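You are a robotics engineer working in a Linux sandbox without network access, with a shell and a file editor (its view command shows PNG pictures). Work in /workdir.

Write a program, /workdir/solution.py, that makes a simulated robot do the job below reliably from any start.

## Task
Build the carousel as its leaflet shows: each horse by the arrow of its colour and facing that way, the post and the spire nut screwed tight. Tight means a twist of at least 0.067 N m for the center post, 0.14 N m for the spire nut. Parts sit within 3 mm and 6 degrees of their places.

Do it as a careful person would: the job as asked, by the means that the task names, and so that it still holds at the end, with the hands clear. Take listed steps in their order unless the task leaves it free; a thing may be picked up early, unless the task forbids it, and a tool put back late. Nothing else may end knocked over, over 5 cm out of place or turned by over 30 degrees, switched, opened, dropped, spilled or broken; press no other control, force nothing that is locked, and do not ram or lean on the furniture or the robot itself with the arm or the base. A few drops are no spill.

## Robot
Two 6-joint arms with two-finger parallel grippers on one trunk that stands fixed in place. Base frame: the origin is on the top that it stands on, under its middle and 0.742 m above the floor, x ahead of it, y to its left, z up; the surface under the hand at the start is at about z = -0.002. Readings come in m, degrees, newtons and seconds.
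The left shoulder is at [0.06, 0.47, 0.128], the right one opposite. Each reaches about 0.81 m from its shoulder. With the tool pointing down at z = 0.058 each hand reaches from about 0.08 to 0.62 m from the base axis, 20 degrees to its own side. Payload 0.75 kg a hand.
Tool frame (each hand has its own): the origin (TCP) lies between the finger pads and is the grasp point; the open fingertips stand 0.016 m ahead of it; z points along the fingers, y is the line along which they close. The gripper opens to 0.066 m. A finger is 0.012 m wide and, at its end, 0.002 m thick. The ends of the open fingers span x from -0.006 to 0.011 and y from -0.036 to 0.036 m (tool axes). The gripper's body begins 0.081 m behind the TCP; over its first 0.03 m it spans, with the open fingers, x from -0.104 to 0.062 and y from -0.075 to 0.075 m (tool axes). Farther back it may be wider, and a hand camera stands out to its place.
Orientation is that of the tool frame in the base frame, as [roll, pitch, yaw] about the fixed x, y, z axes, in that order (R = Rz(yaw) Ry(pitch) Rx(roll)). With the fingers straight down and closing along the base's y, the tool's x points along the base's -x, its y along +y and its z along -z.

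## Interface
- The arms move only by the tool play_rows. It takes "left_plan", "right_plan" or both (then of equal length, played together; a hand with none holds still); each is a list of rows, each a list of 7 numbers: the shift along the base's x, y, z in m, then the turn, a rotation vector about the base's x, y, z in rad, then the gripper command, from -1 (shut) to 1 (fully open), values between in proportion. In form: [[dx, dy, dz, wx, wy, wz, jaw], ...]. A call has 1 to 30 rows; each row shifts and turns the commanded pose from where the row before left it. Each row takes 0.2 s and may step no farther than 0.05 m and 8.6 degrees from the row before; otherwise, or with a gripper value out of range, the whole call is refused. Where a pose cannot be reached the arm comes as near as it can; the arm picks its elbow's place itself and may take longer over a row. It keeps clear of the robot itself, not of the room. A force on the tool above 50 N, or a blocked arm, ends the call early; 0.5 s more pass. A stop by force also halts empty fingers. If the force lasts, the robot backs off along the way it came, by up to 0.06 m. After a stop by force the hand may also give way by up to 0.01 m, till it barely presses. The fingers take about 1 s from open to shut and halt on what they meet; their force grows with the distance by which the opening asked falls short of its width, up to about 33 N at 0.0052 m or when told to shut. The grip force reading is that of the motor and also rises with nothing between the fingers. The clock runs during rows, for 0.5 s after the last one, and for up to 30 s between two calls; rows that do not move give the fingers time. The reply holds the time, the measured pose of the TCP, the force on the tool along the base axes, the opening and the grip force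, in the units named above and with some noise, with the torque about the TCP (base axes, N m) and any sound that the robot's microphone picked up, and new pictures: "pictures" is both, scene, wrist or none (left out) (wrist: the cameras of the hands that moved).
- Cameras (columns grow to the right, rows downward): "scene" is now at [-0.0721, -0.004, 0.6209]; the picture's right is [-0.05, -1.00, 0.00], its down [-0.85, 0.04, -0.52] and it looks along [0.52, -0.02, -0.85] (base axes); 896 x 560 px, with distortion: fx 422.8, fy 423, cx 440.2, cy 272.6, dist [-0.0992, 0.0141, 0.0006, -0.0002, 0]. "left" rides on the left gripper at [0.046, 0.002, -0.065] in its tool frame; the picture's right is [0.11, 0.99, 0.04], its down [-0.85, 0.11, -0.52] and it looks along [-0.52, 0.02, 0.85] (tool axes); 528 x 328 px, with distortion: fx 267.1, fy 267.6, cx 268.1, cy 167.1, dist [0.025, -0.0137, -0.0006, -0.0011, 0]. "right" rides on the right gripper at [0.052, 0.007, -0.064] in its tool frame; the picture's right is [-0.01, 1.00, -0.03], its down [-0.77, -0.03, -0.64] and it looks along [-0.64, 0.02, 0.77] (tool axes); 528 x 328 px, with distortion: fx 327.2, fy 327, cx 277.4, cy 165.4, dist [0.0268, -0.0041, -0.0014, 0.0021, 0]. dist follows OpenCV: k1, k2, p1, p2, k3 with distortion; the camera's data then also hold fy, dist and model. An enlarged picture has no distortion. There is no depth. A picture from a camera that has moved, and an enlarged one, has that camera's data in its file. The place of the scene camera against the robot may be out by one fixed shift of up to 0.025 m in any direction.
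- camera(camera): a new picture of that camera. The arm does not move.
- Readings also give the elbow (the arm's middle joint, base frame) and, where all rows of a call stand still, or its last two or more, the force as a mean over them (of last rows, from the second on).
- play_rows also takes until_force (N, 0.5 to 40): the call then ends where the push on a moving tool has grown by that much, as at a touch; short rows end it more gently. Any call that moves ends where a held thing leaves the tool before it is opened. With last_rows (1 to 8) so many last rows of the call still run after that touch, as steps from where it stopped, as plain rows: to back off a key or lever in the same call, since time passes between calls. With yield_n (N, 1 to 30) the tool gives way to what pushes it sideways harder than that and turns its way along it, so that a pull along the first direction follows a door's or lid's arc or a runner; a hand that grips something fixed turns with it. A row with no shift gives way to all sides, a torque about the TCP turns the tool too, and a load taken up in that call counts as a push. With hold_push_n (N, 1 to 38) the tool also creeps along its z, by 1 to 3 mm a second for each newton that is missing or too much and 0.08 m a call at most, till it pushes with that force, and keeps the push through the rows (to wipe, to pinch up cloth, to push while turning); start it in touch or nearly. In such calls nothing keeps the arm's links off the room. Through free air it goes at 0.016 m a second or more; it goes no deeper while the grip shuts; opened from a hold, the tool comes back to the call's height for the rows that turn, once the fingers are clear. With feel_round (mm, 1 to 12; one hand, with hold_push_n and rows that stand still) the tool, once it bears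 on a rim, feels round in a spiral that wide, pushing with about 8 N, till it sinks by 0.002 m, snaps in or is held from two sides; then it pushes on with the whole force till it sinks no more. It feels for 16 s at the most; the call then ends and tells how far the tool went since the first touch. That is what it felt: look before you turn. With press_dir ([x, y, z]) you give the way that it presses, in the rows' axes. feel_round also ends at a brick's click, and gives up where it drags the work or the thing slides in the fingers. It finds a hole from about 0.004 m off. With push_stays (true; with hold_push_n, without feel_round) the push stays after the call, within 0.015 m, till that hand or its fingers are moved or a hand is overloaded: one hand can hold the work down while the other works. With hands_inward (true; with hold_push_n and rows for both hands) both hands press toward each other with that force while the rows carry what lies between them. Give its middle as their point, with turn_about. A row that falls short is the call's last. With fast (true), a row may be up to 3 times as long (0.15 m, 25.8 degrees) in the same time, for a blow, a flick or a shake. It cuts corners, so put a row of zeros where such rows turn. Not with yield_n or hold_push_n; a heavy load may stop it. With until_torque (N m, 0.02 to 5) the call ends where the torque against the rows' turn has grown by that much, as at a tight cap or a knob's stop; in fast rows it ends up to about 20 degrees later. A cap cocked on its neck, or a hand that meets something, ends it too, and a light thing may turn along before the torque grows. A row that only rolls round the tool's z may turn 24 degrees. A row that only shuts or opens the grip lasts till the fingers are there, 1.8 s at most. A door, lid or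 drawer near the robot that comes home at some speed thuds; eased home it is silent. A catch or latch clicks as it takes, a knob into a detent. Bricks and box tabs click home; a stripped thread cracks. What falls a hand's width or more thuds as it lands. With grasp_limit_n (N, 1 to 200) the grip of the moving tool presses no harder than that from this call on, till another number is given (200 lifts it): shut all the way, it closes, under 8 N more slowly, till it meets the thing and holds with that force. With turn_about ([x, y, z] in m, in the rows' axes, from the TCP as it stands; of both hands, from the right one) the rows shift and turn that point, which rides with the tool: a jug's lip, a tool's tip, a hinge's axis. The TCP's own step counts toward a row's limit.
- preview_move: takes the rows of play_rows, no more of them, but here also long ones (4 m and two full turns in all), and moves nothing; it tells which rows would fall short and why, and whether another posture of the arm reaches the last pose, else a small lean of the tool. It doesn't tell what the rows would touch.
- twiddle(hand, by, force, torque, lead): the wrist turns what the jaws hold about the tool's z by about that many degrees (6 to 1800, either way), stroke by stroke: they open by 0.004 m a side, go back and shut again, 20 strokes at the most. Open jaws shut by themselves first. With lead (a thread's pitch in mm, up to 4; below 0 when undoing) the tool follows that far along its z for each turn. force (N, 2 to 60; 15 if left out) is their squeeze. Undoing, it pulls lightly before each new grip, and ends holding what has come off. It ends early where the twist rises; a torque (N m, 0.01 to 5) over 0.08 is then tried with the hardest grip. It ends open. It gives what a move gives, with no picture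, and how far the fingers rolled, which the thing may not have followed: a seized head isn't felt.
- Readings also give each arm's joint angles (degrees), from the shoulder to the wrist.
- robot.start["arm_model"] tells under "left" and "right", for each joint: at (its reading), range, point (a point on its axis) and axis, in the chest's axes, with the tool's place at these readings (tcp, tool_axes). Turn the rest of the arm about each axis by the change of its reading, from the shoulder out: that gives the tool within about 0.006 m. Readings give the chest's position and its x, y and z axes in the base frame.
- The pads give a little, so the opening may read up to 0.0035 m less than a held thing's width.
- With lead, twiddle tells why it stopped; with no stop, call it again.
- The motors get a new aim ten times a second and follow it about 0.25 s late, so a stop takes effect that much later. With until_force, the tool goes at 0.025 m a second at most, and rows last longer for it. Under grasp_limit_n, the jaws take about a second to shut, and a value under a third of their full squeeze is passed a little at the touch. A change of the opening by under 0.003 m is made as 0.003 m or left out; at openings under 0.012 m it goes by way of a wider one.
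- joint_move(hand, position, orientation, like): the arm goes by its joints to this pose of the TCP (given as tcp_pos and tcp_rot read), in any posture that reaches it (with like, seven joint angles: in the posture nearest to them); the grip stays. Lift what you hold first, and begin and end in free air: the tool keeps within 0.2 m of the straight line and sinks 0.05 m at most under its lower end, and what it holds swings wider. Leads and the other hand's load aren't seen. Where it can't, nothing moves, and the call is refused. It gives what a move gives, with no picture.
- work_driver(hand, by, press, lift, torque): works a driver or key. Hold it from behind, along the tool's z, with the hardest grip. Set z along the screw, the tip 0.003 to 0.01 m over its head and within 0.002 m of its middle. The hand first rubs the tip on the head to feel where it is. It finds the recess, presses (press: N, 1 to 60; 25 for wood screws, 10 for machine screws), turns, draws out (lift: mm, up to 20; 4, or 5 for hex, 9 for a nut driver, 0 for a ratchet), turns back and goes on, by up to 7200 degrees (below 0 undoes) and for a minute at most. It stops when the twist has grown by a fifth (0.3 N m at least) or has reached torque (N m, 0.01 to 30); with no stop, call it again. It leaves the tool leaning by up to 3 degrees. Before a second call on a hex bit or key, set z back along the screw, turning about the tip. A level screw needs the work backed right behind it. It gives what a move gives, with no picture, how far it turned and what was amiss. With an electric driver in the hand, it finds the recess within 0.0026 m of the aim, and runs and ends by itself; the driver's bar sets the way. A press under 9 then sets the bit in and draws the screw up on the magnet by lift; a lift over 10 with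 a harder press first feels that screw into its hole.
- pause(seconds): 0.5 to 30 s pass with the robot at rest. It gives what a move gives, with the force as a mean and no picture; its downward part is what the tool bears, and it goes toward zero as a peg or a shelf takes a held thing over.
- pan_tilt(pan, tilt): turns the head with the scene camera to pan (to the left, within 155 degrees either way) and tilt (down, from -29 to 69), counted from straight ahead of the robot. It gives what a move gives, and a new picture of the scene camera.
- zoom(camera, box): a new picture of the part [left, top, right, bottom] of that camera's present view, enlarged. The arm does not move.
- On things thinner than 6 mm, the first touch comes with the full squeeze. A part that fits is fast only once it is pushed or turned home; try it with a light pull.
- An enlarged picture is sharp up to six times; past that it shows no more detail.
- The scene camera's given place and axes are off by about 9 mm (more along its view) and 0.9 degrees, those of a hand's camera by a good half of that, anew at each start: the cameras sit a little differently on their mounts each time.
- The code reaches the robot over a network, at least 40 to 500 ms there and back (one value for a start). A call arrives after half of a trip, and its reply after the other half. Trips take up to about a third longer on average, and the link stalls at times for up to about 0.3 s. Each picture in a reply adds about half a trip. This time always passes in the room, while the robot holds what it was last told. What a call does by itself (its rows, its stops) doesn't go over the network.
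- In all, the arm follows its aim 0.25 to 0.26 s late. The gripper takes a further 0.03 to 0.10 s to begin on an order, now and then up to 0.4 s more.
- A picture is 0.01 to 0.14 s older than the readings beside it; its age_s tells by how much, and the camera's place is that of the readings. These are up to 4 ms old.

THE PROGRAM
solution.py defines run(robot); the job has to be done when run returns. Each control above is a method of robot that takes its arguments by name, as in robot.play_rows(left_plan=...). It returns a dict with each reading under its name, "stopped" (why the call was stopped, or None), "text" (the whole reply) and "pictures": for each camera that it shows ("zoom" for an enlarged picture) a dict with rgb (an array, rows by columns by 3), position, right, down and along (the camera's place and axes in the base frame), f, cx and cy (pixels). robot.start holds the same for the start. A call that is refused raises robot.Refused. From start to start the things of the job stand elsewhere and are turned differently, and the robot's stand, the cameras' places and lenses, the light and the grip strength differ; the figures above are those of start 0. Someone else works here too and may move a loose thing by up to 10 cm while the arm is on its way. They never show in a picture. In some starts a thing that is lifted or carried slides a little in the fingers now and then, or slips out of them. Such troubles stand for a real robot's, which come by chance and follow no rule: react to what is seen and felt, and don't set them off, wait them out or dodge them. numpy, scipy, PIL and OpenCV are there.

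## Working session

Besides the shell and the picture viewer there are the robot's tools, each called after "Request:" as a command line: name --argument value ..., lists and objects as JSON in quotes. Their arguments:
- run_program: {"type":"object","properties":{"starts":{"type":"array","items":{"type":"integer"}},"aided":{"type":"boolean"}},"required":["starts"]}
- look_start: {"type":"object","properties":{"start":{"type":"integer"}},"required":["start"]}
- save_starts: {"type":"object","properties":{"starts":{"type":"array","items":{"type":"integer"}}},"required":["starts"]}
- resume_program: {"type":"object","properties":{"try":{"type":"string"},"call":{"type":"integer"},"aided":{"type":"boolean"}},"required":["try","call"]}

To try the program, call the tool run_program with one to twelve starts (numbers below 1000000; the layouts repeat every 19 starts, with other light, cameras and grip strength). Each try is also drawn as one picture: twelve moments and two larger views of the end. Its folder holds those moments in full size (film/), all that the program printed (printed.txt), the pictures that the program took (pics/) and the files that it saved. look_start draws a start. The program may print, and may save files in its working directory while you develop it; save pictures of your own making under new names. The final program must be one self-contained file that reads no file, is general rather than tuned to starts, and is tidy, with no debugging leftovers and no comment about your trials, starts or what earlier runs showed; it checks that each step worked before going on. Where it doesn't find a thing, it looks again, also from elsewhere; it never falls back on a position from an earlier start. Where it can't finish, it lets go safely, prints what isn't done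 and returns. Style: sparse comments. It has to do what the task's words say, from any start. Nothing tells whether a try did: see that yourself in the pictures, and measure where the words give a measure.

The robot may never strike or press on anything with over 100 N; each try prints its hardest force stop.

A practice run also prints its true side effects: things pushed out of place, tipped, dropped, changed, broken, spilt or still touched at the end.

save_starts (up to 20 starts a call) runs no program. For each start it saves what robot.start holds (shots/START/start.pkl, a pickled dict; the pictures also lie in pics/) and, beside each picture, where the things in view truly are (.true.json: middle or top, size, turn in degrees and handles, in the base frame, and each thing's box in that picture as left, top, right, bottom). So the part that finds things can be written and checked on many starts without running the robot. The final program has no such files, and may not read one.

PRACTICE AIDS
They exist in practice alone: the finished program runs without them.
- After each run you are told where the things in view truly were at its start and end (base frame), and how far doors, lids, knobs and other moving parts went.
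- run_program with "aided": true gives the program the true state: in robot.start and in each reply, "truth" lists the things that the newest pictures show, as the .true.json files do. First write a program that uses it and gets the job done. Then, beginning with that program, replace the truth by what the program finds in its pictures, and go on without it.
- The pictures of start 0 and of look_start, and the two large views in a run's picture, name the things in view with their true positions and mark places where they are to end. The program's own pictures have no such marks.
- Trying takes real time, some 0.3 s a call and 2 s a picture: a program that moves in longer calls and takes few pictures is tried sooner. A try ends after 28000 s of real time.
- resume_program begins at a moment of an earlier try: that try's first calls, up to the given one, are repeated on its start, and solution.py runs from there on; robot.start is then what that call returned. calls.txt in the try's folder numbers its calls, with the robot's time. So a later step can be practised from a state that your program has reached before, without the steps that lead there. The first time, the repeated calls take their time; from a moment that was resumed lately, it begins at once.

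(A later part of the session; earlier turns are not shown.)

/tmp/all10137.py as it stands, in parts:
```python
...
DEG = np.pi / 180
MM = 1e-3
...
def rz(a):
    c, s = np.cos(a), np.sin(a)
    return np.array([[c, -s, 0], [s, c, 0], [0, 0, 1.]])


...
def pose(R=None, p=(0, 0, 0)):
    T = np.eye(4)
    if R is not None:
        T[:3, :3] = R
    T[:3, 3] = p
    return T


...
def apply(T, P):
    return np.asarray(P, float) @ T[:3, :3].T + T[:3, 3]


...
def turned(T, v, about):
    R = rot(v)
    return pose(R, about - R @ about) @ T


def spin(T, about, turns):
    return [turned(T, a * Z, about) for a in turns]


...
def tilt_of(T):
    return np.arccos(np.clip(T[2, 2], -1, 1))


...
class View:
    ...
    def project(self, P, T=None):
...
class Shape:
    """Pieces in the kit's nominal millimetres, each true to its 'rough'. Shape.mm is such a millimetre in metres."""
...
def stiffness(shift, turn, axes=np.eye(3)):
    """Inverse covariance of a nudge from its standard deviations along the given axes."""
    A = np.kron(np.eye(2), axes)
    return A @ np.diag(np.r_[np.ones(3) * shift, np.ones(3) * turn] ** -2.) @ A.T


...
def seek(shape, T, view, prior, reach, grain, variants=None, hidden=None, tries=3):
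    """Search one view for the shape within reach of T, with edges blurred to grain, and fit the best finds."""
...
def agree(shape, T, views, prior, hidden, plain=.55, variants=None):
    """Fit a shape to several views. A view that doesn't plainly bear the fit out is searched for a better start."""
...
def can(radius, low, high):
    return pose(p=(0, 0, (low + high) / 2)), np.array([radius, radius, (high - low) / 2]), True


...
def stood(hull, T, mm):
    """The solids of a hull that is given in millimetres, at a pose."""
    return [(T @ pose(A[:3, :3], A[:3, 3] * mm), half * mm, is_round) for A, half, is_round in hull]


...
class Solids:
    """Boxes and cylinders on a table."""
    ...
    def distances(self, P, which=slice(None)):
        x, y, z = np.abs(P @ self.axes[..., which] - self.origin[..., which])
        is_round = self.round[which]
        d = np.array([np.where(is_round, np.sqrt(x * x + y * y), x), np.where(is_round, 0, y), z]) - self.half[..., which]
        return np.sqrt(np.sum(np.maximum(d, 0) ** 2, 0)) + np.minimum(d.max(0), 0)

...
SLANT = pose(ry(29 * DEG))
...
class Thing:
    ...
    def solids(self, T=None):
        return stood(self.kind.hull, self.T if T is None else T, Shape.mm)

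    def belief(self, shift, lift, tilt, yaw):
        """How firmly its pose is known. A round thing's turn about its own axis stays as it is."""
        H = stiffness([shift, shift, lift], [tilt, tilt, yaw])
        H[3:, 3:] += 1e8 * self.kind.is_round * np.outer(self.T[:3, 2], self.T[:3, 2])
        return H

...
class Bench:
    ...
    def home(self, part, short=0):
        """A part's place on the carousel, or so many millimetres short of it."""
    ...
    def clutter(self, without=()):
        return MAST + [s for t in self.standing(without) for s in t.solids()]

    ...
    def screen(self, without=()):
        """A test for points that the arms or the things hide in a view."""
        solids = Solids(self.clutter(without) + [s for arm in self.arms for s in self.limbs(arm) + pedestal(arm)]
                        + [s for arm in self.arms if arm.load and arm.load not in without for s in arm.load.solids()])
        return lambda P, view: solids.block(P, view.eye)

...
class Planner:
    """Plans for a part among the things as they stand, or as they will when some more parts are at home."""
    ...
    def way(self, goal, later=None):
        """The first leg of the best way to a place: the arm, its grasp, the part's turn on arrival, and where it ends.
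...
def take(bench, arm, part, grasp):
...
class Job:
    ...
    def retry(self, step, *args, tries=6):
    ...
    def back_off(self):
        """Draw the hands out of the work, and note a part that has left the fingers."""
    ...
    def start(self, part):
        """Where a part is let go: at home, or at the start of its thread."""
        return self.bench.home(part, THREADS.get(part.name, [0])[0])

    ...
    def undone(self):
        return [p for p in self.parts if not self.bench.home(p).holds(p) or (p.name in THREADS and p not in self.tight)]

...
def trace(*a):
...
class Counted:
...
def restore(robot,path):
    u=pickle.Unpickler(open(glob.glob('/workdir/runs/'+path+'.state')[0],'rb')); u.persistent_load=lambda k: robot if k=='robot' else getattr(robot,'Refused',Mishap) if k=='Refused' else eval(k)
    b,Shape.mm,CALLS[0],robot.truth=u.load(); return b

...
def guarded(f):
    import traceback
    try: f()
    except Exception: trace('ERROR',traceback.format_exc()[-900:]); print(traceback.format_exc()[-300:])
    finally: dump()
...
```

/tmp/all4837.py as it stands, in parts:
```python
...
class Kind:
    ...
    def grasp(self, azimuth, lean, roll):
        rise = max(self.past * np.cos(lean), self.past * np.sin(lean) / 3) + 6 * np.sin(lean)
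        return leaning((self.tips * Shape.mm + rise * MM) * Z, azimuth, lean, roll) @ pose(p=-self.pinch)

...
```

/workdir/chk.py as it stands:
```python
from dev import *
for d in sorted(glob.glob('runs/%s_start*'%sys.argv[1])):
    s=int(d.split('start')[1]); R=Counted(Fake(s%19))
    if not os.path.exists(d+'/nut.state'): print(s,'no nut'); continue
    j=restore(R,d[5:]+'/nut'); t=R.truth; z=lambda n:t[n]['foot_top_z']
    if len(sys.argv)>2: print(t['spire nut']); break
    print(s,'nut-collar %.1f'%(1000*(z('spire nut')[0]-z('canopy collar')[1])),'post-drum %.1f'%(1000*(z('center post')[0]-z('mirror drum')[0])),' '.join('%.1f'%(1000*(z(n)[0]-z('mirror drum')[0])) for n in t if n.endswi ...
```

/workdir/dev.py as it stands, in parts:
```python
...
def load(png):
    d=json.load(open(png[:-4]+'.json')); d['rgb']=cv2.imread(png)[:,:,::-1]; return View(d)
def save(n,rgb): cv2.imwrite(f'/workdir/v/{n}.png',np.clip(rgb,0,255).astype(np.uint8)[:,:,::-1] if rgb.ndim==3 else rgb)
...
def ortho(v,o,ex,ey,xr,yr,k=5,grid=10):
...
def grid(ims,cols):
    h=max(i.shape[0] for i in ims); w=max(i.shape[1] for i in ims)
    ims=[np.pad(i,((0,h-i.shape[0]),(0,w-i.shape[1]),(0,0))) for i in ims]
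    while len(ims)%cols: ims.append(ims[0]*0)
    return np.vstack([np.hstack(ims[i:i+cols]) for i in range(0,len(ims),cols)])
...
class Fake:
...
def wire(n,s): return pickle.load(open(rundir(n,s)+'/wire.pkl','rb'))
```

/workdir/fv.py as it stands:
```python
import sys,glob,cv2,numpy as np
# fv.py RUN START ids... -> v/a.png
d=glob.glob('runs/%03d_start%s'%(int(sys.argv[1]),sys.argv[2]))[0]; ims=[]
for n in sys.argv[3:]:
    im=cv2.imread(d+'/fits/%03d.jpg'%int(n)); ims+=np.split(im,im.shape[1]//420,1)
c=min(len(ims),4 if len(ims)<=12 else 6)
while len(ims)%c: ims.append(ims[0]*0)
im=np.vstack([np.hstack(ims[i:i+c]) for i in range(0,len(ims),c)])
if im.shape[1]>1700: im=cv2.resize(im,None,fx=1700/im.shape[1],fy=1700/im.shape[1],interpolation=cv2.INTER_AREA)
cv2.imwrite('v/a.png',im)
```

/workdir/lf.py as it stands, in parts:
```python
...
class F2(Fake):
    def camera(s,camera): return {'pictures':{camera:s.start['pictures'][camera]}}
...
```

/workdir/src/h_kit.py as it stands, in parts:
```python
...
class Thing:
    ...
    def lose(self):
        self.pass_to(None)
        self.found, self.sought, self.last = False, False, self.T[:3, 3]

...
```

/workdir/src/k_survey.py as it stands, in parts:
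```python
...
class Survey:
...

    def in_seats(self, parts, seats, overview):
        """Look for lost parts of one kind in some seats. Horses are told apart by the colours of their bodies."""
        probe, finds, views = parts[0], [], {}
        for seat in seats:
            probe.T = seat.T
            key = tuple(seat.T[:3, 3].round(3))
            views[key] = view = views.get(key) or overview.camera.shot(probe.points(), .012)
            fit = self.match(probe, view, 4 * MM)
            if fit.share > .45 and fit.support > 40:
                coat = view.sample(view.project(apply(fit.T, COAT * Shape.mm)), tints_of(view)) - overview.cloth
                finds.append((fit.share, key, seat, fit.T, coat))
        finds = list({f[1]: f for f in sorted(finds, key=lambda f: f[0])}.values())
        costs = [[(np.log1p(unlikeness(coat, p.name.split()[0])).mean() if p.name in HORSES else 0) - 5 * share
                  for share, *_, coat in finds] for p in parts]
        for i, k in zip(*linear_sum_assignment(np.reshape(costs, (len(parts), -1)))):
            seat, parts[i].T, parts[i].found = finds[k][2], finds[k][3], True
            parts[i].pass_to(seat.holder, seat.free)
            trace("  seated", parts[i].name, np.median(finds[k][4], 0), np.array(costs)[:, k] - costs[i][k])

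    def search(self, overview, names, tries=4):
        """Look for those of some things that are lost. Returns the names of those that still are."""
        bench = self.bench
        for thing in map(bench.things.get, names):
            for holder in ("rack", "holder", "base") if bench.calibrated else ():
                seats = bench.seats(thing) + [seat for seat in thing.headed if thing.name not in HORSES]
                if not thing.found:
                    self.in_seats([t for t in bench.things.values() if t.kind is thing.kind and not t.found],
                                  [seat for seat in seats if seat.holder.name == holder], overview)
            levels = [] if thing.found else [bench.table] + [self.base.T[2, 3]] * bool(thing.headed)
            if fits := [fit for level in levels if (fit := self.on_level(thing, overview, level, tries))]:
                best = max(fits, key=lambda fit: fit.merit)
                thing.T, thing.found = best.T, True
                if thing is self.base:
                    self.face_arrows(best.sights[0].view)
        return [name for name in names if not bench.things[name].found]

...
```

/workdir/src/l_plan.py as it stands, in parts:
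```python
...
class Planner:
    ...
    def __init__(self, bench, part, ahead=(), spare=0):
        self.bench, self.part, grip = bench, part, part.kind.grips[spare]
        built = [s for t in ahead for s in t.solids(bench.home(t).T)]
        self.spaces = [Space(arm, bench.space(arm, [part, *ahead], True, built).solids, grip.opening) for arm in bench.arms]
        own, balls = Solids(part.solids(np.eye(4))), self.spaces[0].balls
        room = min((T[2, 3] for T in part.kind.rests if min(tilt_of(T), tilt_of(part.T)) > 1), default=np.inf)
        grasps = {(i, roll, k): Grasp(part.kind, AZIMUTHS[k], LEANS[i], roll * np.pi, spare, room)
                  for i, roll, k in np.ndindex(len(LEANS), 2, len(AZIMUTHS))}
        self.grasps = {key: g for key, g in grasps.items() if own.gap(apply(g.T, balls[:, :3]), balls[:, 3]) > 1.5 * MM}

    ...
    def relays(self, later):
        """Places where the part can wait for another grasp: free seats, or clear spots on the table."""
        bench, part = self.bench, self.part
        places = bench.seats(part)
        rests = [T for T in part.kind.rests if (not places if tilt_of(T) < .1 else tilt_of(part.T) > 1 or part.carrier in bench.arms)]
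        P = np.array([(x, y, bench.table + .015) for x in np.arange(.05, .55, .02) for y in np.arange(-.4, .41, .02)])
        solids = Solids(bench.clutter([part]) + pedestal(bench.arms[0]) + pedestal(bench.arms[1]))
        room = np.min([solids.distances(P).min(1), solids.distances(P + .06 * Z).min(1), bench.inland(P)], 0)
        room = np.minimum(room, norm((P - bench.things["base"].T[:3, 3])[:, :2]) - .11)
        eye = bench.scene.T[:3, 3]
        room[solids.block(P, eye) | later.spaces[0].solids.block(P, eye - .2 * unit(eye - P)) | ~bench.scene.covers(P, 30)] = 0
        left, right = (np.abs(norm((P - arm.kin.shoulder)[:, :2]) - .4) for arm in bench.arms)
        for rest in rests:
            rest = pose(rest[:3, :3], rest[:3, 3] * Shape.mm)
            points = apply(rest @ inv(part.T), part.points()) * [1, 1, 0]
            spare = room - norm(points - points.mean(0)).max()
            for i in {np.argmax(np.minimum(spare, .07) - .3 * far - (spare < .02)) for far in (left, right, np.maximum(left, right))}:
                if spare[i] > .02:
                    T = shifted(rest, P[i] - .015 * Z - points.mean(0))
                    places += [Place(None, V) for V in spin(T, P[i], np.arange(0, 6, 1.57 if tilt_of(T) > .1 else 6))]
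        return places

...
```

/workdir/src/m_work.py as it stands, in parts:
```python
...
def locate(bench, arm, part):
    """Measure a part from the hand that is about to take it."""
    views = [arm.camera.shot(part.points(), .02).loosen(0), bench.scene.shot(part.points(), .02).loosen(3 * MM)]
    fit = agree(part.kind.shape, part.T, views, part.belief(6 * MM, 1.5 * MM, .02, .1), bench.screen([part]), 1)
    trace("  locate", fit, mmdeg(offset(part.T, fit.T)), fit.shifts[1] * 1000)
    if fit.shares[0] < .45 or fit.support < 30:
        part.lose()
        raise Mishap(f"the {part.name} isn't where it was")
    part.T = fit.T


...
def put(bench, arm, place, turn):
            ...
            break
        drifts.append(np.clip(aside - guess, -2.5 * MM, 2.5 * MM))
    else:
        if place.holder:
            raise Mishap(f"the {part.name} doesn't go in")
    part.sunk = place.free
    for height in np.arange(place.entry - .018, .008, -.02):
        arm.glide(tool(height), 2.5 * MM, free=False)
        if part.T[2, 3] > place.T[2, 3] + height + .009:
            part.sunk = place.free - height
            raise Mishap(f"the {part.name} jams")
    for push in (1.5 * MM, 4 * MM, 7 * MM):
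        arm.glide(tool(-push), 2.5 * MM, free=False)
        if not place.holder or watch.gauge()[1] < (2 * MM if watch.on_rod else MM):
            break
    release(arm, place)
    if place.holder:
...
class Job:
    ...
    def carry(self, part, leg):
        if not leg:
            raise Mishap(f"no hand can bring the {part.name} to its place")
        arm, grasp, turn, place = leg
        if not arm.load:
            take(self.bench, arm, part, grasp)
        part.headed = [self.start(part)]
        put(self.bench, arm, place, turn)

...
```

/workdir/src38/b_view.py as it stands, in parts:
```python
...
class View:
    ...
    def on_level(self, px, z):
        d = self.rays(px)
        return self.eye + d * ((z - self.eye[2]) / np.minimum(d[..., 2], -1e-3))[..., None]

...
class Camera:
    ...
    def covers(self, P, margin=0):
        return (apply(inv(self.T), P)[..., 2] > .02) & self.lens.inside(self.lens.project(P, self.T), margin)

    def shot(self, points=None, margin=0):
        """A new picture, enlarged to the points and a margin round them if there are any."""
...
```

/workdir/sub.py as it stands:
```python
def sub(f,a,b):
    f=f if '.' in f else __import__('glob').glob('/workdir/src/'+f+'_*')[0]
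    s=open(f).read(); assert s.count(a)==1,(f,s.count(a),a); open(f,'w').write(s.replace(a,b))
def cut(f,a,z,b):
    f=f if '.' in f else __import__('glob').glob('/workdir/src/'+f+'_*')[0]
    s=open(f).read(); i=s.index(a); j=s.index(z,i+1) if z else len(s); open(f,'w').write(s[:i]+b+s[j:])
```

```bash
cd /workdir && awk '{c=substr($1,2)+0} c>=715 && c<=790' runs/044_start60/trace.txt | grep -v "match\|arrows\|marks" | cut -c1-150; python3 - <<'E'
import pickle,numpy as np
np.set_printoptions(precision=3,suppress=True,linewidth=200)
W=pickle.load(open('runs/044_start60/wire.pkl','rb'))
for i in range(733,748):
    n,k,r=W[i]
    if n=='play_rows':
        p=np.array(k.get('right_plan',k.get('left_plan')))
        print(i+1,list(k)[0],len(p),p[:,:3].sum(0),p[-1,6].round(2),r['right_tcp_pos'],r['right_force'],r['right_finger_gap'])
E
```

```text
c716   spun [#298 0.96 n105 st0] 0.96 0.00
c718 plan disc 1.05 right lean 50 
c722   locate [#301 0.72 0.88 n334 st1] [-2.01 -0.84 -0.5  -0.   -0.17  0.  ] [0.97 1.54 1.9 ]
c726   gap 19.1 [ 0.41  0.34 -0.43 -0.13 -0.14 -0.11]
c735   gauge [#304 0.82 0.82 0.83 n274 st8] [-0.23 -0.1   0.17  0.21  0.   -0.  ] at [-0.91  0.43 95.22] tilt 0.7
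c741   gauge [#306 0.84 0.84 0.80 n325 st8] [ 0.05  0.08  0.23 -0.17 -0.11  0.  ] at [-0.12  1.55 74.59] tilt 0.2
c743 MISHAP the disc jams
c750   spun [#307 0.95 n102 st0] 0.95 -0.21
c751 plan disc 0.15 right lean 50 
c759   gauge [#311 0.80 0.71 0.77 n307 st12] [ 0.46 -3.56  0.53 -6.1  -0.4   0.02] at [ 0.44 -3.18 92.64] tilt 6.1
c771   gauge [#313 0.80 0.73 0.79 n332 st8] [-0.03  0.11  0.33  0.02 -0.06  0.  ] at [ 0.02  0.63 73.94] tilt 0.5
c777   gauge [#315 0.78 0.73 n236 st7] [ 0.37 -0.44 -0.35  0.02  0.01 -0.  ] at [-0.55 -0.49  0.78] tilt 0.5
c782   gauge [#317 0.74 0.69 0.68 n392 st7] [ 0.18  0.01 -0.15 -0.15 -0.24 -0.  ] at [-0.36 -0.48  0.63] tilt 0.2
c782 CHECKPOINT disc t 1359 cpu 280
c787   spun [#318 0.97 n94 st0] 0.97 -0.01
736 right_plan 8 [ 0.002 -0.    -0.011] -1.0 [0.2952, 0.0371, 0.2637] [0.3, -1.1, 3.4] 0.0191
737 right_plan 5 [-0.004 -0.005  0.019] -1.0 [0.2944, 0.0363, 0.2629] [13.7, 15.1, 4.3] 0.0191
738 right_plan 9 [ 0.004  0.004 -0.029] -1.0 [0.2945, 0.0377, 0.254] [2.7, 2.0, 6.6] 0.0191
742 right_plan 9 [-0.    -0.001 -0.007] -1.0 [0.2946, 0.0378, 0.2447] [11.0, 9.9, 10.9] 0.0191
743 right_plan 14 [ 0.002  0.001 -0.026] -1.0 [0.2951, 0.0383, 0.2295] [7.7, 6.3, 13.3] 0.0191
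744 left_plan 2 [0. 0. 0.] 1.0 [0.2951, 0.0383, 0.2294] [8.6, 6.2, 11.9] 0.0191
745 right_plan 2 [0. 0. 0.] -1.0 [0.2951, 0.0383, 0.2292] [7.4, 6.2, 11.8] 0.0191
746 right_plan 20 [-0.003  0.     0.065] -1.0 [0.2937, 0.0384, 0.2801] [-13.2, -15.7, -8.7] 0.0191
747 left_plan 28 [-0.002  0.341  0.09 ] 1.0 [0.2937, 0.0384, 0.2801] [-12.4, -15.3, -8.8] 0.0191
748 right_plan 28 [-0.004 -0.523  0.044] -1.0 [0.2904, -0.4831, 0.3305] [6.7, 0.6, 6.9] 0.0191
```

```bash
cd /workdir && python3 - <<'E'
from sub import *
sub('l','''        built = [s for t in ahead for s in t.solids(bench.home(t).T)]
''','''        built = [s for t in ahead for s in t.solids(bench.home(t).T)]
        built += stood([can(86, -59, 115)], bench.things["base"].T, Shape.mm) if ahead else []  # it may creep till then
''')
sub('m','height + .009:','height + .014:')
E
cat > t.py <<'E'
from dev import *
for s in (57,58,60,62,63,66,67):
  for m in ('post','drum'):
    j=restore(Counted(Fake(s%19)),f'044_start{s}/{m}'); b=j.bench; p=b.things['nut']; b.failures=0
    print(s,m,end=' '); leg=Planner(b,p).way(j.start(p),Planner(b,p,j.parts[:-1]))
    if not leg: print(None)
E
python3 t.py
```

```text
57 post c364 plan nut 3.26 right lean 90 
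57 drum c703 plan nut 3.26 right lean 90 
58 post c330 plan nut 9.23 left lean 90 relay
58 drum c657 plan nut 9.02 left lean 90 relay
60 post c349 plan nut 4.88 right lean 90 
60 drum c702 plan nut 4.88 right lean 90 
62 post c346 plan nut 8.51 right lean 90 relay
62 drum c679 plan nut 7.54 right lean 90 relay
63 post c353 plan nut 9.29 right lean 90 relay
63 drum c703 plan nut 9.11 right lean 90 relay
66 post c309 plan nut 12.46 left lean 105 relay
66 drum c662 plan nut 12.64 left lean 105 relay
67 post c358 plan nut 9.13 right lean 105 relay
67 drum c723 plan nut 9.64 right lean 105 relay
```

```bash
cd /workdir && ls runs | tr '\n' ' ' | cut -c1-900; echo; grep -c pan_tilt runs/0[0-2]*/calls.txt | grep -v ":0" | tr '\n' ' '; ls runs/044_start62/film; python3 -c "
import cv2;print(cv2.imread('runs/044_start62/film.png').shape)"; cat src/j_calib.py
```

```text
002_start12 003_start0 004_start0 005_start0 005_start16 006_start10 006_start3 007_start10 009_start0 009_start12 009_start14 009_start27 010_start12 011_start0 012_start0 013_start0 014_start0 015_start0 016_start0 017_start0 018_start0 018_start5 019_start0 020_start0 021_start0 022_start0 023_start0 024_start0 025_start0 026_start0 027_start11 028_start11 029_start11 030_start11 030_start14 031_start0 031_start11 031_start33 032_start0 033_start0 033_start2 033_start33 033_start9 034_start2 034_start33 034_start9 035_start1 035_start10 035_start3 035_start4 035_start5 035_start6 035_start7 035_start8 036_start4 037_start0 037_start1 037_start11 037_start12 037_start13 037_start15 037_start16 037_start17 037_start18 037_start4 038_start19 038_start20 038_start21 038_start22 038_start24 038_start25 038_start26 038_start27 038_start28 038_start31 039_start20 040_start20 041_start24 042_

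00_0s.png
01_69s.png
02_199s.png
03_397s.png
04_680s.png
05_819s.png
06_1162s.png
07_1377s.png
08_1601s.png
09_1769s.png
10_2177s.png
11_2322s.png
(1000, 1280, 3)


# ---------------------------------------------------------------- calibration on the platform's marks

def slopes(f, x):
    r = f(x)
    return r, np.array([(f(x + 1e-6 * e) - r) / 1e-6 for e in np.eye(len(x))]).T


class Calibration:
    """Finds the arms' errors, the base's place and the kit's size from hand pictures of the platform."""
    SPREAD = np.r_[.03, .03, .006, .1, .04, np.tile(np.r_[[.006] * 3, [.01] * 3, [2 * DEG] * 3, [4 * DEG] * 3,
                                                          [.1 * DEG] * 2, [.4 * DEG] * 4], 2)]

    def __init__(self, bench):
        self.bench, self.base = bench, bench.things["base"]
        self.guess = pose(rz(yaw_of(self.base.T)), self.base.T[:3, 3])
        self.x = np.zeros(41)
        self.x[4] = Shape.mm / MM - 1
        self.info = np.diag(self.SPREAD ** -2.)
        self.sightings, self.colours = [], np.zeros((6, 6))
        self.adopt()

    def columns(self, arm):
        return np.r_[0:5, np.arange(18) + 5 + 18 * self.bench.arms.index(arm)]

    def place(self, x):
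        return nudged(self.guess, np.r_[x[:3], 0, 0, x[3]])

    def misfit(self, arm, read, seen):
        """How far a sighting lies from the base's place, and how that changes with the unknowns."""
        weight = arm.kin.weight(read)

        def miss(x):
            camera = arm.kin.fk(read + x[11:17] + x[17:] * weight) @ nudged(arm.bracket, x[5:11])
            return offset(self.place(x), camera @ pose(seen[:3, :3], seen[:3, 3] * (1 + x[4])))

        J = np.zeros((6, 41))
        r, J[:, self.columns(arm)] = slopes(miss, self.x[self.columns(arm)])
        return r, J

    def sighting(self, camera, T):
        seen = inv(camera) @ T
        return pose(seen[:3, :3], seen[:3, 3] * MM / Shape.mm)

    def weights(self, camera, spread):
        lever = np.eye(6)
        lever[:3, 3:] = np.cross(np.eye(3), self.base.T[:3, 3] - camera[:3, 3]).T
        return np.linalg.inv(spread + lever @ np.linalg.inv(stiffness(.25 * MM, .06 * DEG)) @ lever.T)

    def adopt(self):
        for arm in self.bench.arms:
            arm.errors = self.x[self.columns(arm)[5:]].reshape(3, 6)
        self.base.T, Shape.mm = self.place(self.x), MM * (1 + self.x[4])

    def solve(self):
        """Returns how ill each sighting fits."""
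        for _ in range(4):
            self.info, strains = np.diag(self.SPREAD ** -2.), []
            g = self.info @ self.x
            for arm, read, seen, W in self.sightings:
                r, J = self.misfit(arm, read, seen)
                strains.append(r @ W @ r)
                W = W / np.sqrt(1 + strains[-1] / 30)
                self.info, g = self.info + J.T @ W @ J, g + J.T @ W @ r
            self.x = self.x - np.linalg.solve(self.info, g)
        self.adopt()
        return strains

    def viewpoints(self, arm, count=60):
        random, space, middle = np.random.default_rng(1), self.bench.space(arm, alone=True), self.base.T[:3, 3]
        found = []
        for _ in range(6000):
            azimuth, roll, rise, far = random.uniform([-np.pi, -np.pi, .6, .2], [np.pi, np.pi, 1.5, .42])
            camera = aimed(middle + far * (heading(azimuth) * np.cos(rise) + Z * np.sin(rise)), middle, roll)
            q = arm.solve(camera @ inv(arm.mount), 10 * DEG)
            if q is not None and abs(q[3]) < 70 * DEG and space.gap(q) > .055:
                J = self.misfit(arm, q, self.sighting(camera, self.base.T))[1]
                found.append((q, J.T @ self.weights(camera, np.linalg.inv(stiffness(.2 * MM, .15 * DEG))) @ J))
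                if len(found) == count:
                    break
        return found

    def watch(self, arm):
        """Take one picture of the platform and learn from it."""
        camera, T = arm.camera.T, self.base.T
        J = self.misfit(arm, arm.read, self.sighting(camera, T))[1]
        spread = np.sqrt(np.diag(J @ np.linalg.solve(self.info, J.T)))
        shift, turn = spread[:3].max() + MM, spread[3:].max() + .01
        view = arm.camera.shot(T[:3, 3], .08 + 2.5 * shift)
        ray = unit(T[:3, 3] - view.eye)
        variants = [nudged(T, np.r_[min(a * shift, .02) * ray, b * turn * ray]) for a in (-1, 0, 1) for b in (-1, 0, 1)]
        fit = seek(PLATFORM, T, view, stiffness(3 * shift, 3 * turn), 2.5 * shift, min(2 * MM, shift / 2), variants,
                   self.bench.screen([self.base]))
        trace("cal", arm.side, fit, shift * 1000, offset(T, fit.T) * 1000)
        if fit.share > .7 and fit.support > 120:
            self.colours += self.bench.arrow_costs(view, fit.T)
            self.sightings.append((arm, arm.read, self.sighting(camera, fit.T), self.weights(camera, fit.spread)))
            while max(strains := self.solve()) > 60:
                trace("outlier", np.array(strains).round())
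                self.sightings.pop(int(np.argmax(strains)))

    def run(self, arm, count=9):
        choices = self.viewpoints(arm)
        for _ in range(min(2 * count, len(choices))):
            gains = [np.linalg.slogdet(self.info + H)[1] - .5 * norm(q - arm.q) for q, H in choices]
            self.bench.travel(arm, choices.pop(int(np.argmax(gains)))[0], .05)
            self.watch(arm)
            if sum(sighting[0] is arm for sighting in self.sightings) == count:
                trace("strains", int(sum(self.solve())), arm.errors[1] / DEG)
                return
        raise Mishap(f"the {arm.side} hand's camera doesn't find the platform")
```

View /workdir/runs/044_start62/film.png

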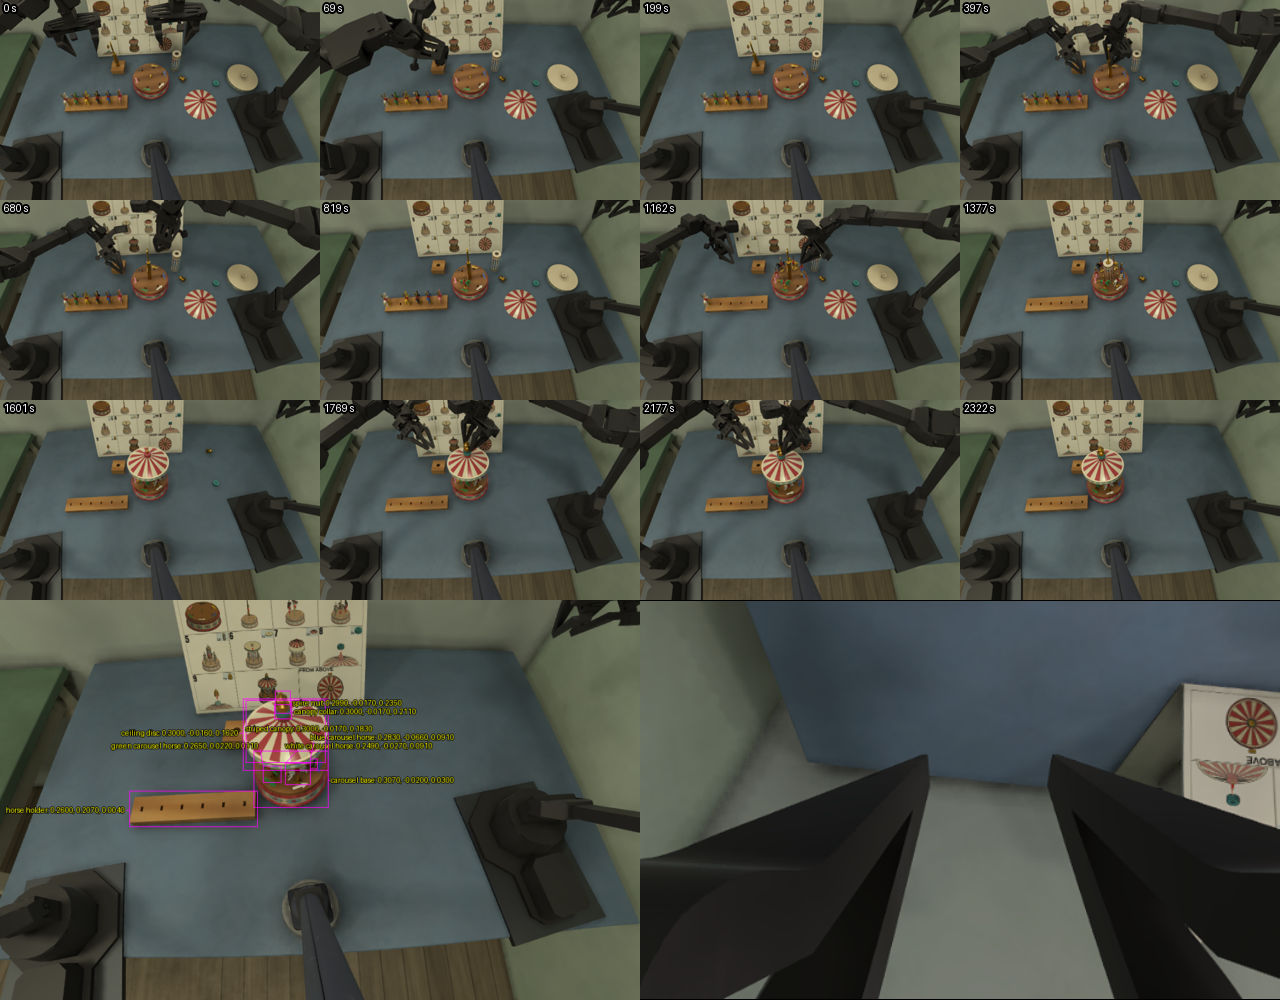

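```bash
cd /workdir && cat > t.py <<'E'
from dev import *
ims=[]
for L in range(19):
    ds=[d for d in glob.glob('runs/0*_start*') if int(d.split('start')[1])%19==L and int(d[5:8])>=33]
    R=Fake(L); 
    if 'carousel leaflet' not in R.truth: continue
    t=R.truth['carousel leaflet']; p=np.r_[t['centre'][:2],t['foot_top_z'][0]]
    T=pose(rz(t['yaw']*DEG+np.pi/2),p)@pose(p=-t['size'][1]/2*X)@SLANT; k=t['size'][0]/.424
    P=apply(T,np.array([(0,y,z) for y in (0,-200) for z in (195,275)])*MM*k)
    best=(0,None)
    for d in ds:
        for f in sorted(glob.glob(d+'/pics/0[0-6]?_*.json'))[3:]:
            j=json.load(open(f))
            if 'scene' not in f: continue
            v=load(f[:-5]+'.png'); px=v.project(P); sc=min(px[:,1].min(),0)+1000
            if sc>best[0]: best=(sc,v)
    v=best[1]
    im=ortho(v,T[:3,3],-T[:3,1]*k,T[:3,2]*k,(-212,212),(0,300),1,10000.5); cv2.putText(im,str(L),(5,290),0,.7,(255,0,0),2); ims.append(im)
save('a',grid(ims,5))
E
python3 t.py
```

```text
(no output)
```

View /workdir/v/a.png

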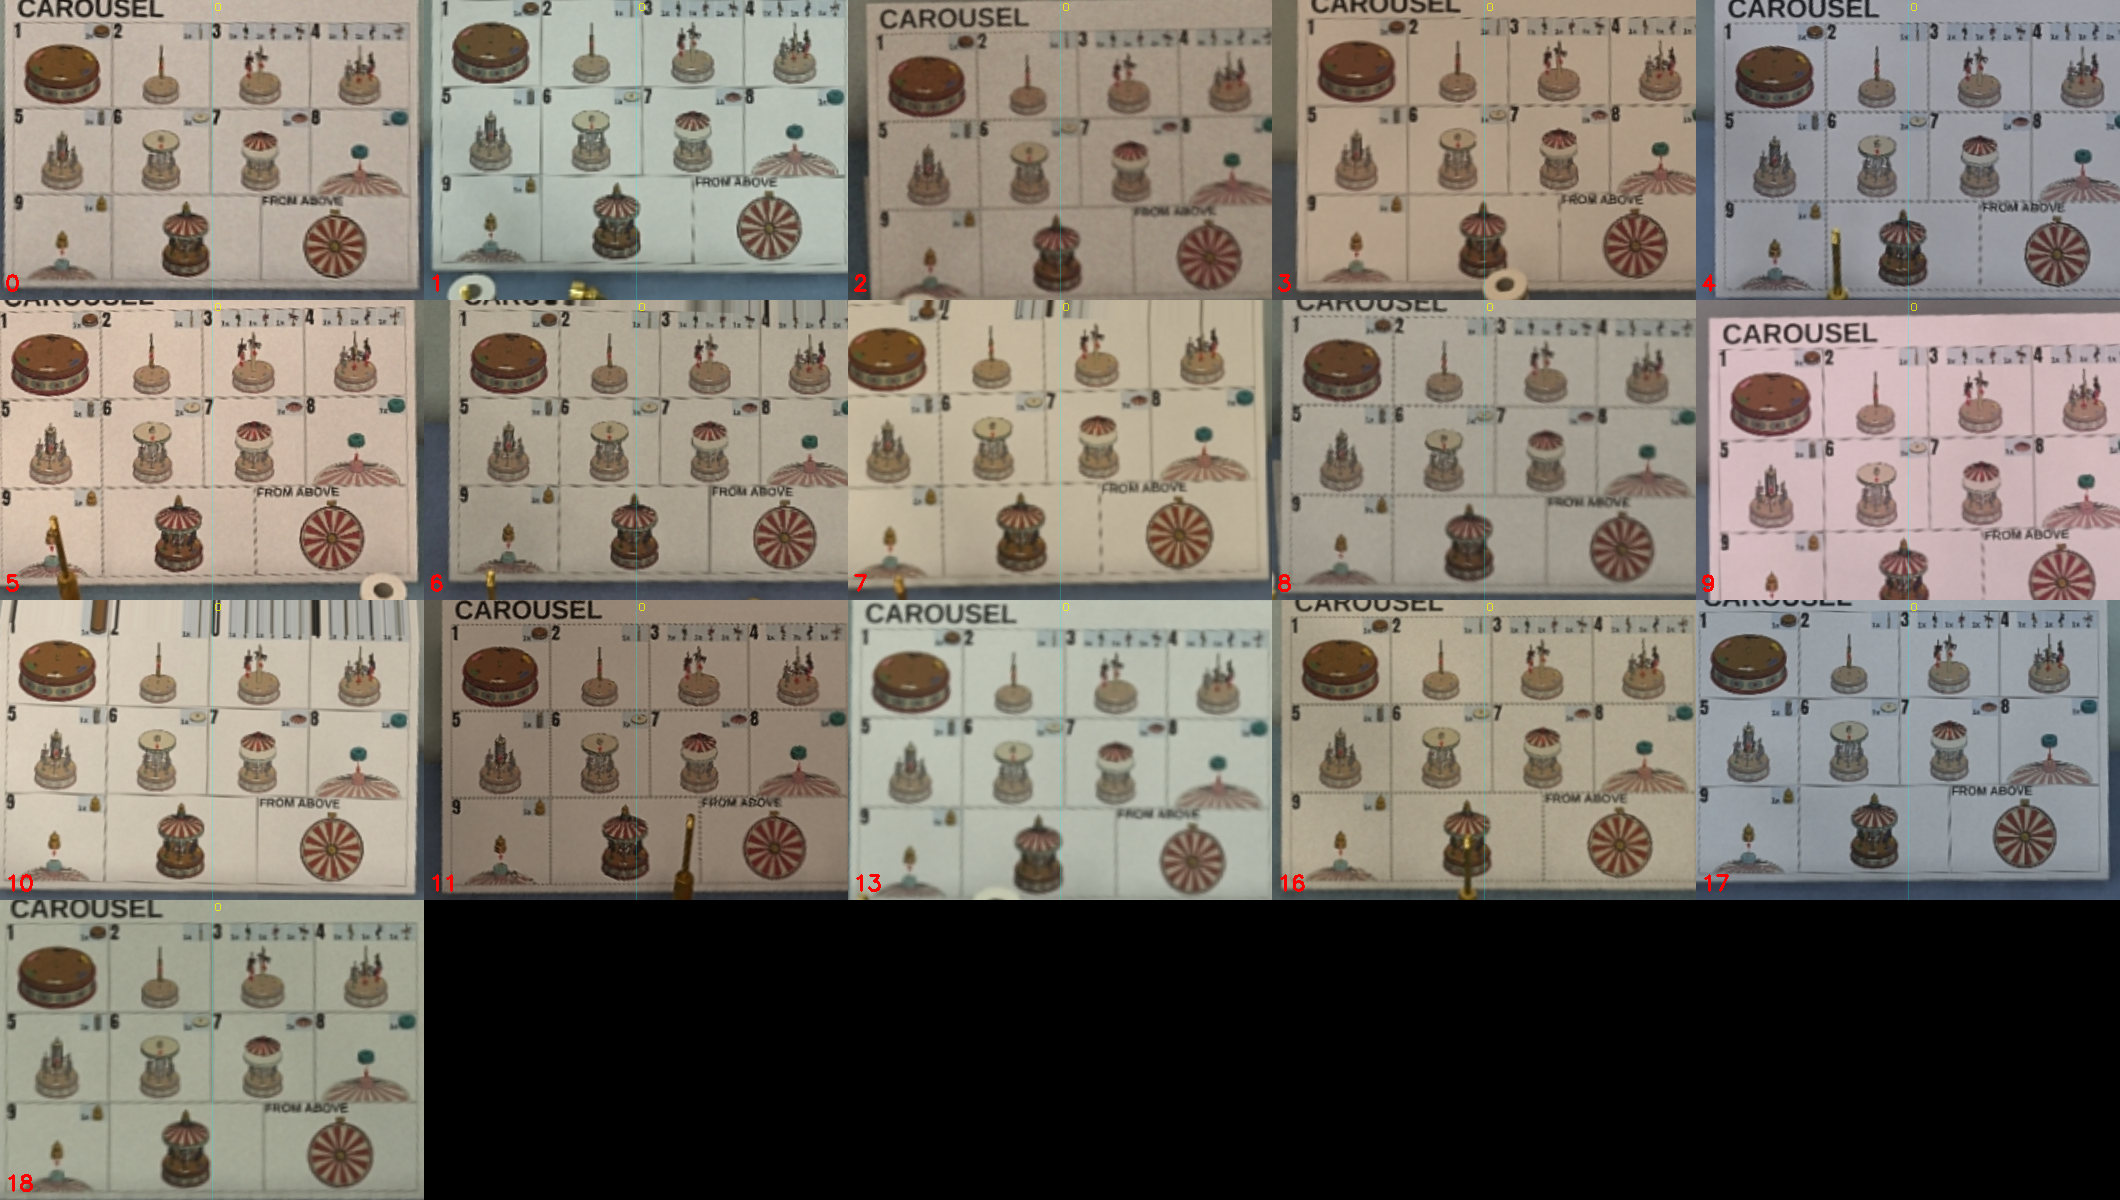

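```bash
cd /workdir; grep -n "def spin" -B1 -A8 src/a_geom.py; grep -n "def turned" -A5 src/a_geom.py; grep -n "def shot" -A28 src/b_view.py; grep -n "\.last" src/*.py | grep -v "self.last" 
```

```text
91-
92:def spin(T, about, turns):
93-    return [turned(T, a * Z, about) for a in turns]
94-
95-
96-def swing(a, b):
97-    """The shortest turn, as a rotation vector, from direction a to direction b."""
98-    c = np.cross(a, b)
99-    return unit(c) * np.arctan2(norm(c), np.dot(a, b))
100-
87:def turned(T, v, about):
88-    R = rot(v)
89-    return pose(R, about - R @ about) @ T
90-
91-
92-def spin(T, about, turns):
99:    def shot(self, points=None, margin=0):
100-        """A new picture, enlarged to the points and a margin round them if there are any."""
101-        zoom = 1
102-        if points is not None:
103-            T, size = self.T, self.lens.size
104-            px = self.lens.project(np.reshape(points, (-1, 1, 3)) + margin * np.vstack([T[:3, :2].T, -T[:3, :2].T]), T)
105-            low, high = np.clip([px.min((0, 1)), px.max((0, 1))], 0, size)
106-            zoom = min(*size / (high - low + 1), 6)
107-        if zoom < 1.15:
108-            reply = self.robot.camera(camera=self.name)
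109-        else:
110-            low = np.clip((low + high - size / zoom) / 2, 0, size - size / zoom)
111-            reply = self.robot.zoom(camera=self.name, box=[int(v) for v in (*low, *low + size / zoom)])
112-        view = View(*reply["pictures"].values())
113-        view.T, view.camera = self.T, self
114-        if points is not None:  # finer detail, such as threads, isn't in the shapes
115-            view.shrink(view.f[0] * .27 * MM / norm(np.reshape(points, (-1, 3)).mean(0) - view.eye))
116-        return view
src/k_survey.py:284:        spots = [t.last for t in lost if t.last is not None] + [np.array([x, y, 0]) for x in (.4, .18) for y in (0, .3, -.3)]
```

```bash
cd /workdir && python3 - <<'E'
from sub import *
sub('k','''    def in_seats(self''','''    def toppled(self, part, overview):
        """A good fit of a part that has toppled about its foot below where it was lost, if there is one."""
        below = part.last[:3, 3] - np.outer(np.arange(-.012, .5, MM), Z)
        landed = (Solids(self.bench.clutter()).distances(below).min(1) < 0) | (below[:, 2] < self.bench.table)
        foot = below[landed.argmax()] + 6 * MM * Z
        if not overview.camera.covers(foot, 30):
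            return None
        T, steps = pose(part.last[:3, :3], foot), np.arange(-96, 97, 6) * DEG
        tips = [np.array([a, b, 0]) for a in steps for b in steps if np.hypot(a, b) < 100 * DEG]
        variants = [turned(V, tip, foot) for V in spin(T, foot, [0] if part.kind.is_round else [-.4, 0, .4]) for tip in tips]
        view = overview.camera.shot(foot + .02 * Z, part.kind.top * Shape.mm + .02)
        fit = seek(part.kind.shape, T, view, stiffness([.03, .03, 3 * MM], 3), .025, MM, variants, self.bench.screen(), 8)
        trace("  toppled", part.name, fit, fit.T[:3, 3] * 1000, foot * 1000, tilt_of(fit.T) / DEG)
        return fit if fit.share > .45 and fit.support > 60 else None

    def in_seats(self''')
sub('k','''            if fits := [fit for level in levels if (fit := self.on_level(thing, overview, level, tries))]:
                best = max(fits, key=lambda fit: fit.merit)
''','''            fits = [self.on_level(thing, overview, level, tries) for level in levels]
            if levels and thing.last is not None and thing.kind.grips and not any(fits):
                fits = [self.toppled(thing, overview)]
            if any(fits):
                best = max(filter(None, fits), key=lambda fit: fit.merit)
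''')
sub('k','''spots = [t.last for t in lost if t.last is not None] + [np.array([x, y, 0]) for x in (.4, .18) for y in (0, .3, -.3)]
''','''spots = [t.last[:3, 3] for t in lost if t.last is not None]
        spots += [np.array([x, y, 0]) for x in (.4, .18) for y in (0, .3, -.3)]
''')
sub('h','False, False, self.T[:3, 3]','False, False, self.T')
sub('l','else tilt_of(part.T) > 1 or','else tilt_of(part.T) > .2 or')
sub('m','''    fit = agree(part.kind.shape, part.T, views, part.belief(6 * MM, 1.5 * MM, .02, .1), bench.screen([part]), 1)
''','''    play = 3 if part.last is not None and tilt_of(part.T) > .1 else 1
    fit = agree(part.kind.shape, part.T, views, part.belief(6 * MM, play * 1.5 * MM, play * .02, .1), bench.screen([part]), 1)
''')
sub('m','''        if not arm.load:
            take(self.bench, arm, part, grasp)
        part.headed = [self.start(part)]
''','''        if not arm.load:
            take(self.bench, arm, part, grasp)
        part.headed = [self.start(part)]
''')
E
grep -n "def covers" -A4 src/b_view.py; cat > e.py <<'E'
def run(robot):
    R=Counted(robot); j=restore(R,'038_start21/m367')
    for a in j.bench.arms:
        if a.grasp: a.grasp.grip=a.load.kind.grips[0]
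    j.back_off()
    guarded(lambda:j.retry(j.install,j.undone()[0]))
E
sh mk.sh
```

```text
96:    def covers(self, P, margin=0):
97-        return (apply(inv(self.T), P)[..., 2] > .02) & self.lens.inside(self.lens.project(P, self.T), margin)
98-
99-    def shot(self, points=None, margin=0):
100-        """A new picture, enlarged to the points and a margin round them if there are any."""
```

Request:
resume_program --try "038_start21" --call 367 --aided true

```text
start 21: the program ran to its end; ended at 5668 s after 1387 calls; force stops 0; side effects: none; picture: runs/045_start21/film.png
truly, at the start (base frame, m): carousel base middle [0.257, -0.096, 0.026], turned -87.0 degrees; white carousel horse middle [0.123, 0.07, 0.047], turned -2.0 degrees; blue carousel horse middle [0.132, 0.3, 0.047], turned -2.0 degrees; yellow carousel horse middle [0.126, 0.162, 0.047], turned -2.0 degrees; black carousel horse middle [0.13, 0.254, 0.047], turned 2.0 degrees; pink carousel horse middle [0.128, 0.208, 0.047], turned -2.0 degrees; green carousel horse middle [0.125, 0.116, 0.047], turned -2.0 degrees; mirror drum middle [0.36, 0.065, 0.042], turned 68.0 degrees; ceiling disc middle [0.24, -0.282, 0.007], turned -73.0 degrees; striped canopy middle [0.245, -0.526, 0.012], turned 71.0 degrees; canopy collar middle [0.352, -0.173, -0.004], turned 111.0 degrees; center post middle [0.223, 0.105, 0.083], turned 3.0 degrees; spire nut middle [0.376, -0.122, 0.001], turned -89.0 degrees; carousel leaflet middle [0.586, -0.043, 0.119], turned -73.0 degrees
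truly, at the end (base frame, m): carousel base middle [0.257, -0.095, 0.026], turned -87.0 degrees; white carousel horse middle [0.123, 0.071, 0.047], turned -2.0 degrees; blue carousel horse middle [0.132, 0.301, 0.047], turned -2.0 degrees; yellow carousel horse middle [0.126, 0.155, 0.048], turned -2.0 degrees; black carousel horse middle [0.13, 0.255, 0.047], turned 2.0 degrees; pink carousel horse middle [0.127, 0.182, 0.045], turned -2.0 degrees; green carousel horse middle [0.202, -0.072, 0.087], turned -118.0 degrees; mirror drum middle [0.36, 0.065, 0.042], turned 68.0 degrees; ceiling disc middle [0.24, -0.282, 0.007], turned -73.0 degrees; striped canopy middle [0.245, -0.526, 0.012], turned 71.0 degrees; canopy collar middle [0.352, -0.173, -0.004], turned 111.0 degrees; center post middle [0.249, -0.095, 0.135], turned 139.0 degrees; spire nut middle [0.376, -0.122, 0.001], turned -89.0 degrees; post holder middle [0.223, 0.104, 0.006], turned -42.0 degrees; horse holder middle [0.126, 0.187, -0.001], turned -92.0 degrees; carousel leaflet middle [0.586, -0.043, 0.119], turned -73.0 degrees
Trying again: the pink horse isn't to be found.
Trying again: the pink horse isn't to be found.
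Trying again: the pink horse isn't to be found.
Trying again: the pink horse isn't to be found.
Trying again: the pink horse isn't to be found.
t, grasp)
    ~~~~^^^^^^^^^^^^^^^^^^^^^^^^^^^^^^
  File "solution.py", line 1969, in take
    locate(bench, arm, part)
    ~~~~~~^^^^^^^^^^^^^^^^^^
  File "solution.py", line 1957, in locate
    raise Mishap(f"the {part.name} isn't where it was")
<run_path>.Mishap: the pink horse isn't where it was
```

```bash
cd /workdir && grep "toppled\|locate\|plan" runs/045_start21/trace.txt | cut -c1-130 | awk 'NR<8 || NR>28'; python3 fv.py 45 21 $(grep "toppled" runs/045_start21/trace.txt | head -4 | sed 's/.*\[#\([0-9]*\).*/\1/')
```

```text
c396   toppled pink horse [#29 0.32 n91 st2] [220.83 -20.24  54.79] [253.14 -39.73  55.24] 55.54
c409   toppled yellow horse [#50 0.55 n139 st0] [129.14 160.63  13.91] [129.43 161.81  14.04] 10.82
c423   toppled pink horse [#68 0.28 n73 st0] [258.94 -24.11  55.49] [253.14 -39.73  55.24] 58.55
c440   toppled pink horse [#88 0.39 n76 st1] [240.68 -16.57  55.14] [253.14 -39.73  55.24] 6.44
c457   toppled pink horse [#108 0.40 n90 st1] [244.06 -12.65  56.2 ] [253.14 -39.73  55.24] 84.23
c472   toppled pink horse [#126 0.37 n72 st1] [273.32 -34.66  55.89] [253.14 -39.73  55.24] 23.74
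c549   toppled pink horse [#214 0.39 n88 st1] [257.37 -13.39  55.32] [253.14 -39.73  55.24] 42.53
c1331   toppled pink horse [#1108 0.00 n0 st0] [253.14 -39.73  55.24] [253.14 -39.73  55.24] 0.15
c1372   toppled pink horse [#1153 0.36 n100 st2] [220.73 -20.43  54.12] [253.14 -39.73  55.24] 52.63
c1386   toppled pink horse [#1171 0.30 n87 st1] [237.33 -22.9   54.02] [253.14 -39.73  55.24] 27.63
c1402   toppled pink horse [#1189 0.31 n65 st1] [259.25 -23.44  53.91] [253.14 -39.73  55.24] 6.47
c1419   toppled pink horse [#1208 0.34 n25 st1] [264.66 -16.89  55.07] [253.14 -39.73  55.24] 27.48
c1512   toppled pink horse [#1312 0.29 n39 st0] [253.31 -44.83  55.02] [253.14 -39.73  55.24] 29.77
c1528   toppled pink horse [#1330 0.35 n75 st0] [252.38 -23.12  55.41] [253.14 -39.73  55.24] 10.27
c1574   toppled pink horse [#1382 0.00 n0 st0] [253.14 -39.73  55.24] [253.14 -39.73  55.24] 0.15
c1616   toppled pink horse [#1427 0.37 n101 st2] [222.65 -19.57  54.76] [253.14 -39.73  55.24] 54.82
c1630   toppled pink horse [#1445 0.34 n78 st1] [235.35 -25.    55.27] [253.14 -39.73  55.24] 24.59
c1645   toppled pink horse [#1463 0.30 n78 st1] [251.55 -14.72  54.41] [253.14 -39.73  55.24] 103.40
c1660   toppled pink horse [#1481 0.26 n48 st1] [242.97 -16.58  55.31] [253.14 -39.73  55.24] 64.25
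c1675   toppled pink horse [#1499 0.00 n0 st0] [253.14 -39.73  55.24] [253.14 -39.73  55.24] 0.15
c1748   toppled pink horse [#1582 0.48 n82 st2] [222.19 -20.42  55.27] [253.14 -39.73  55.24] 11.11
c1750 plan pink horse 0.38 left lean 20 
c1754   locate [#1583 0.10 0.21 n90 st7] [ 1.94 -1.97 -6.06  1.56 -1.88 -6.9 ] [-4.56  0.   -2.58]
    locate(bench, arm, part)
  File "solution.py", line 1957, in locate
```

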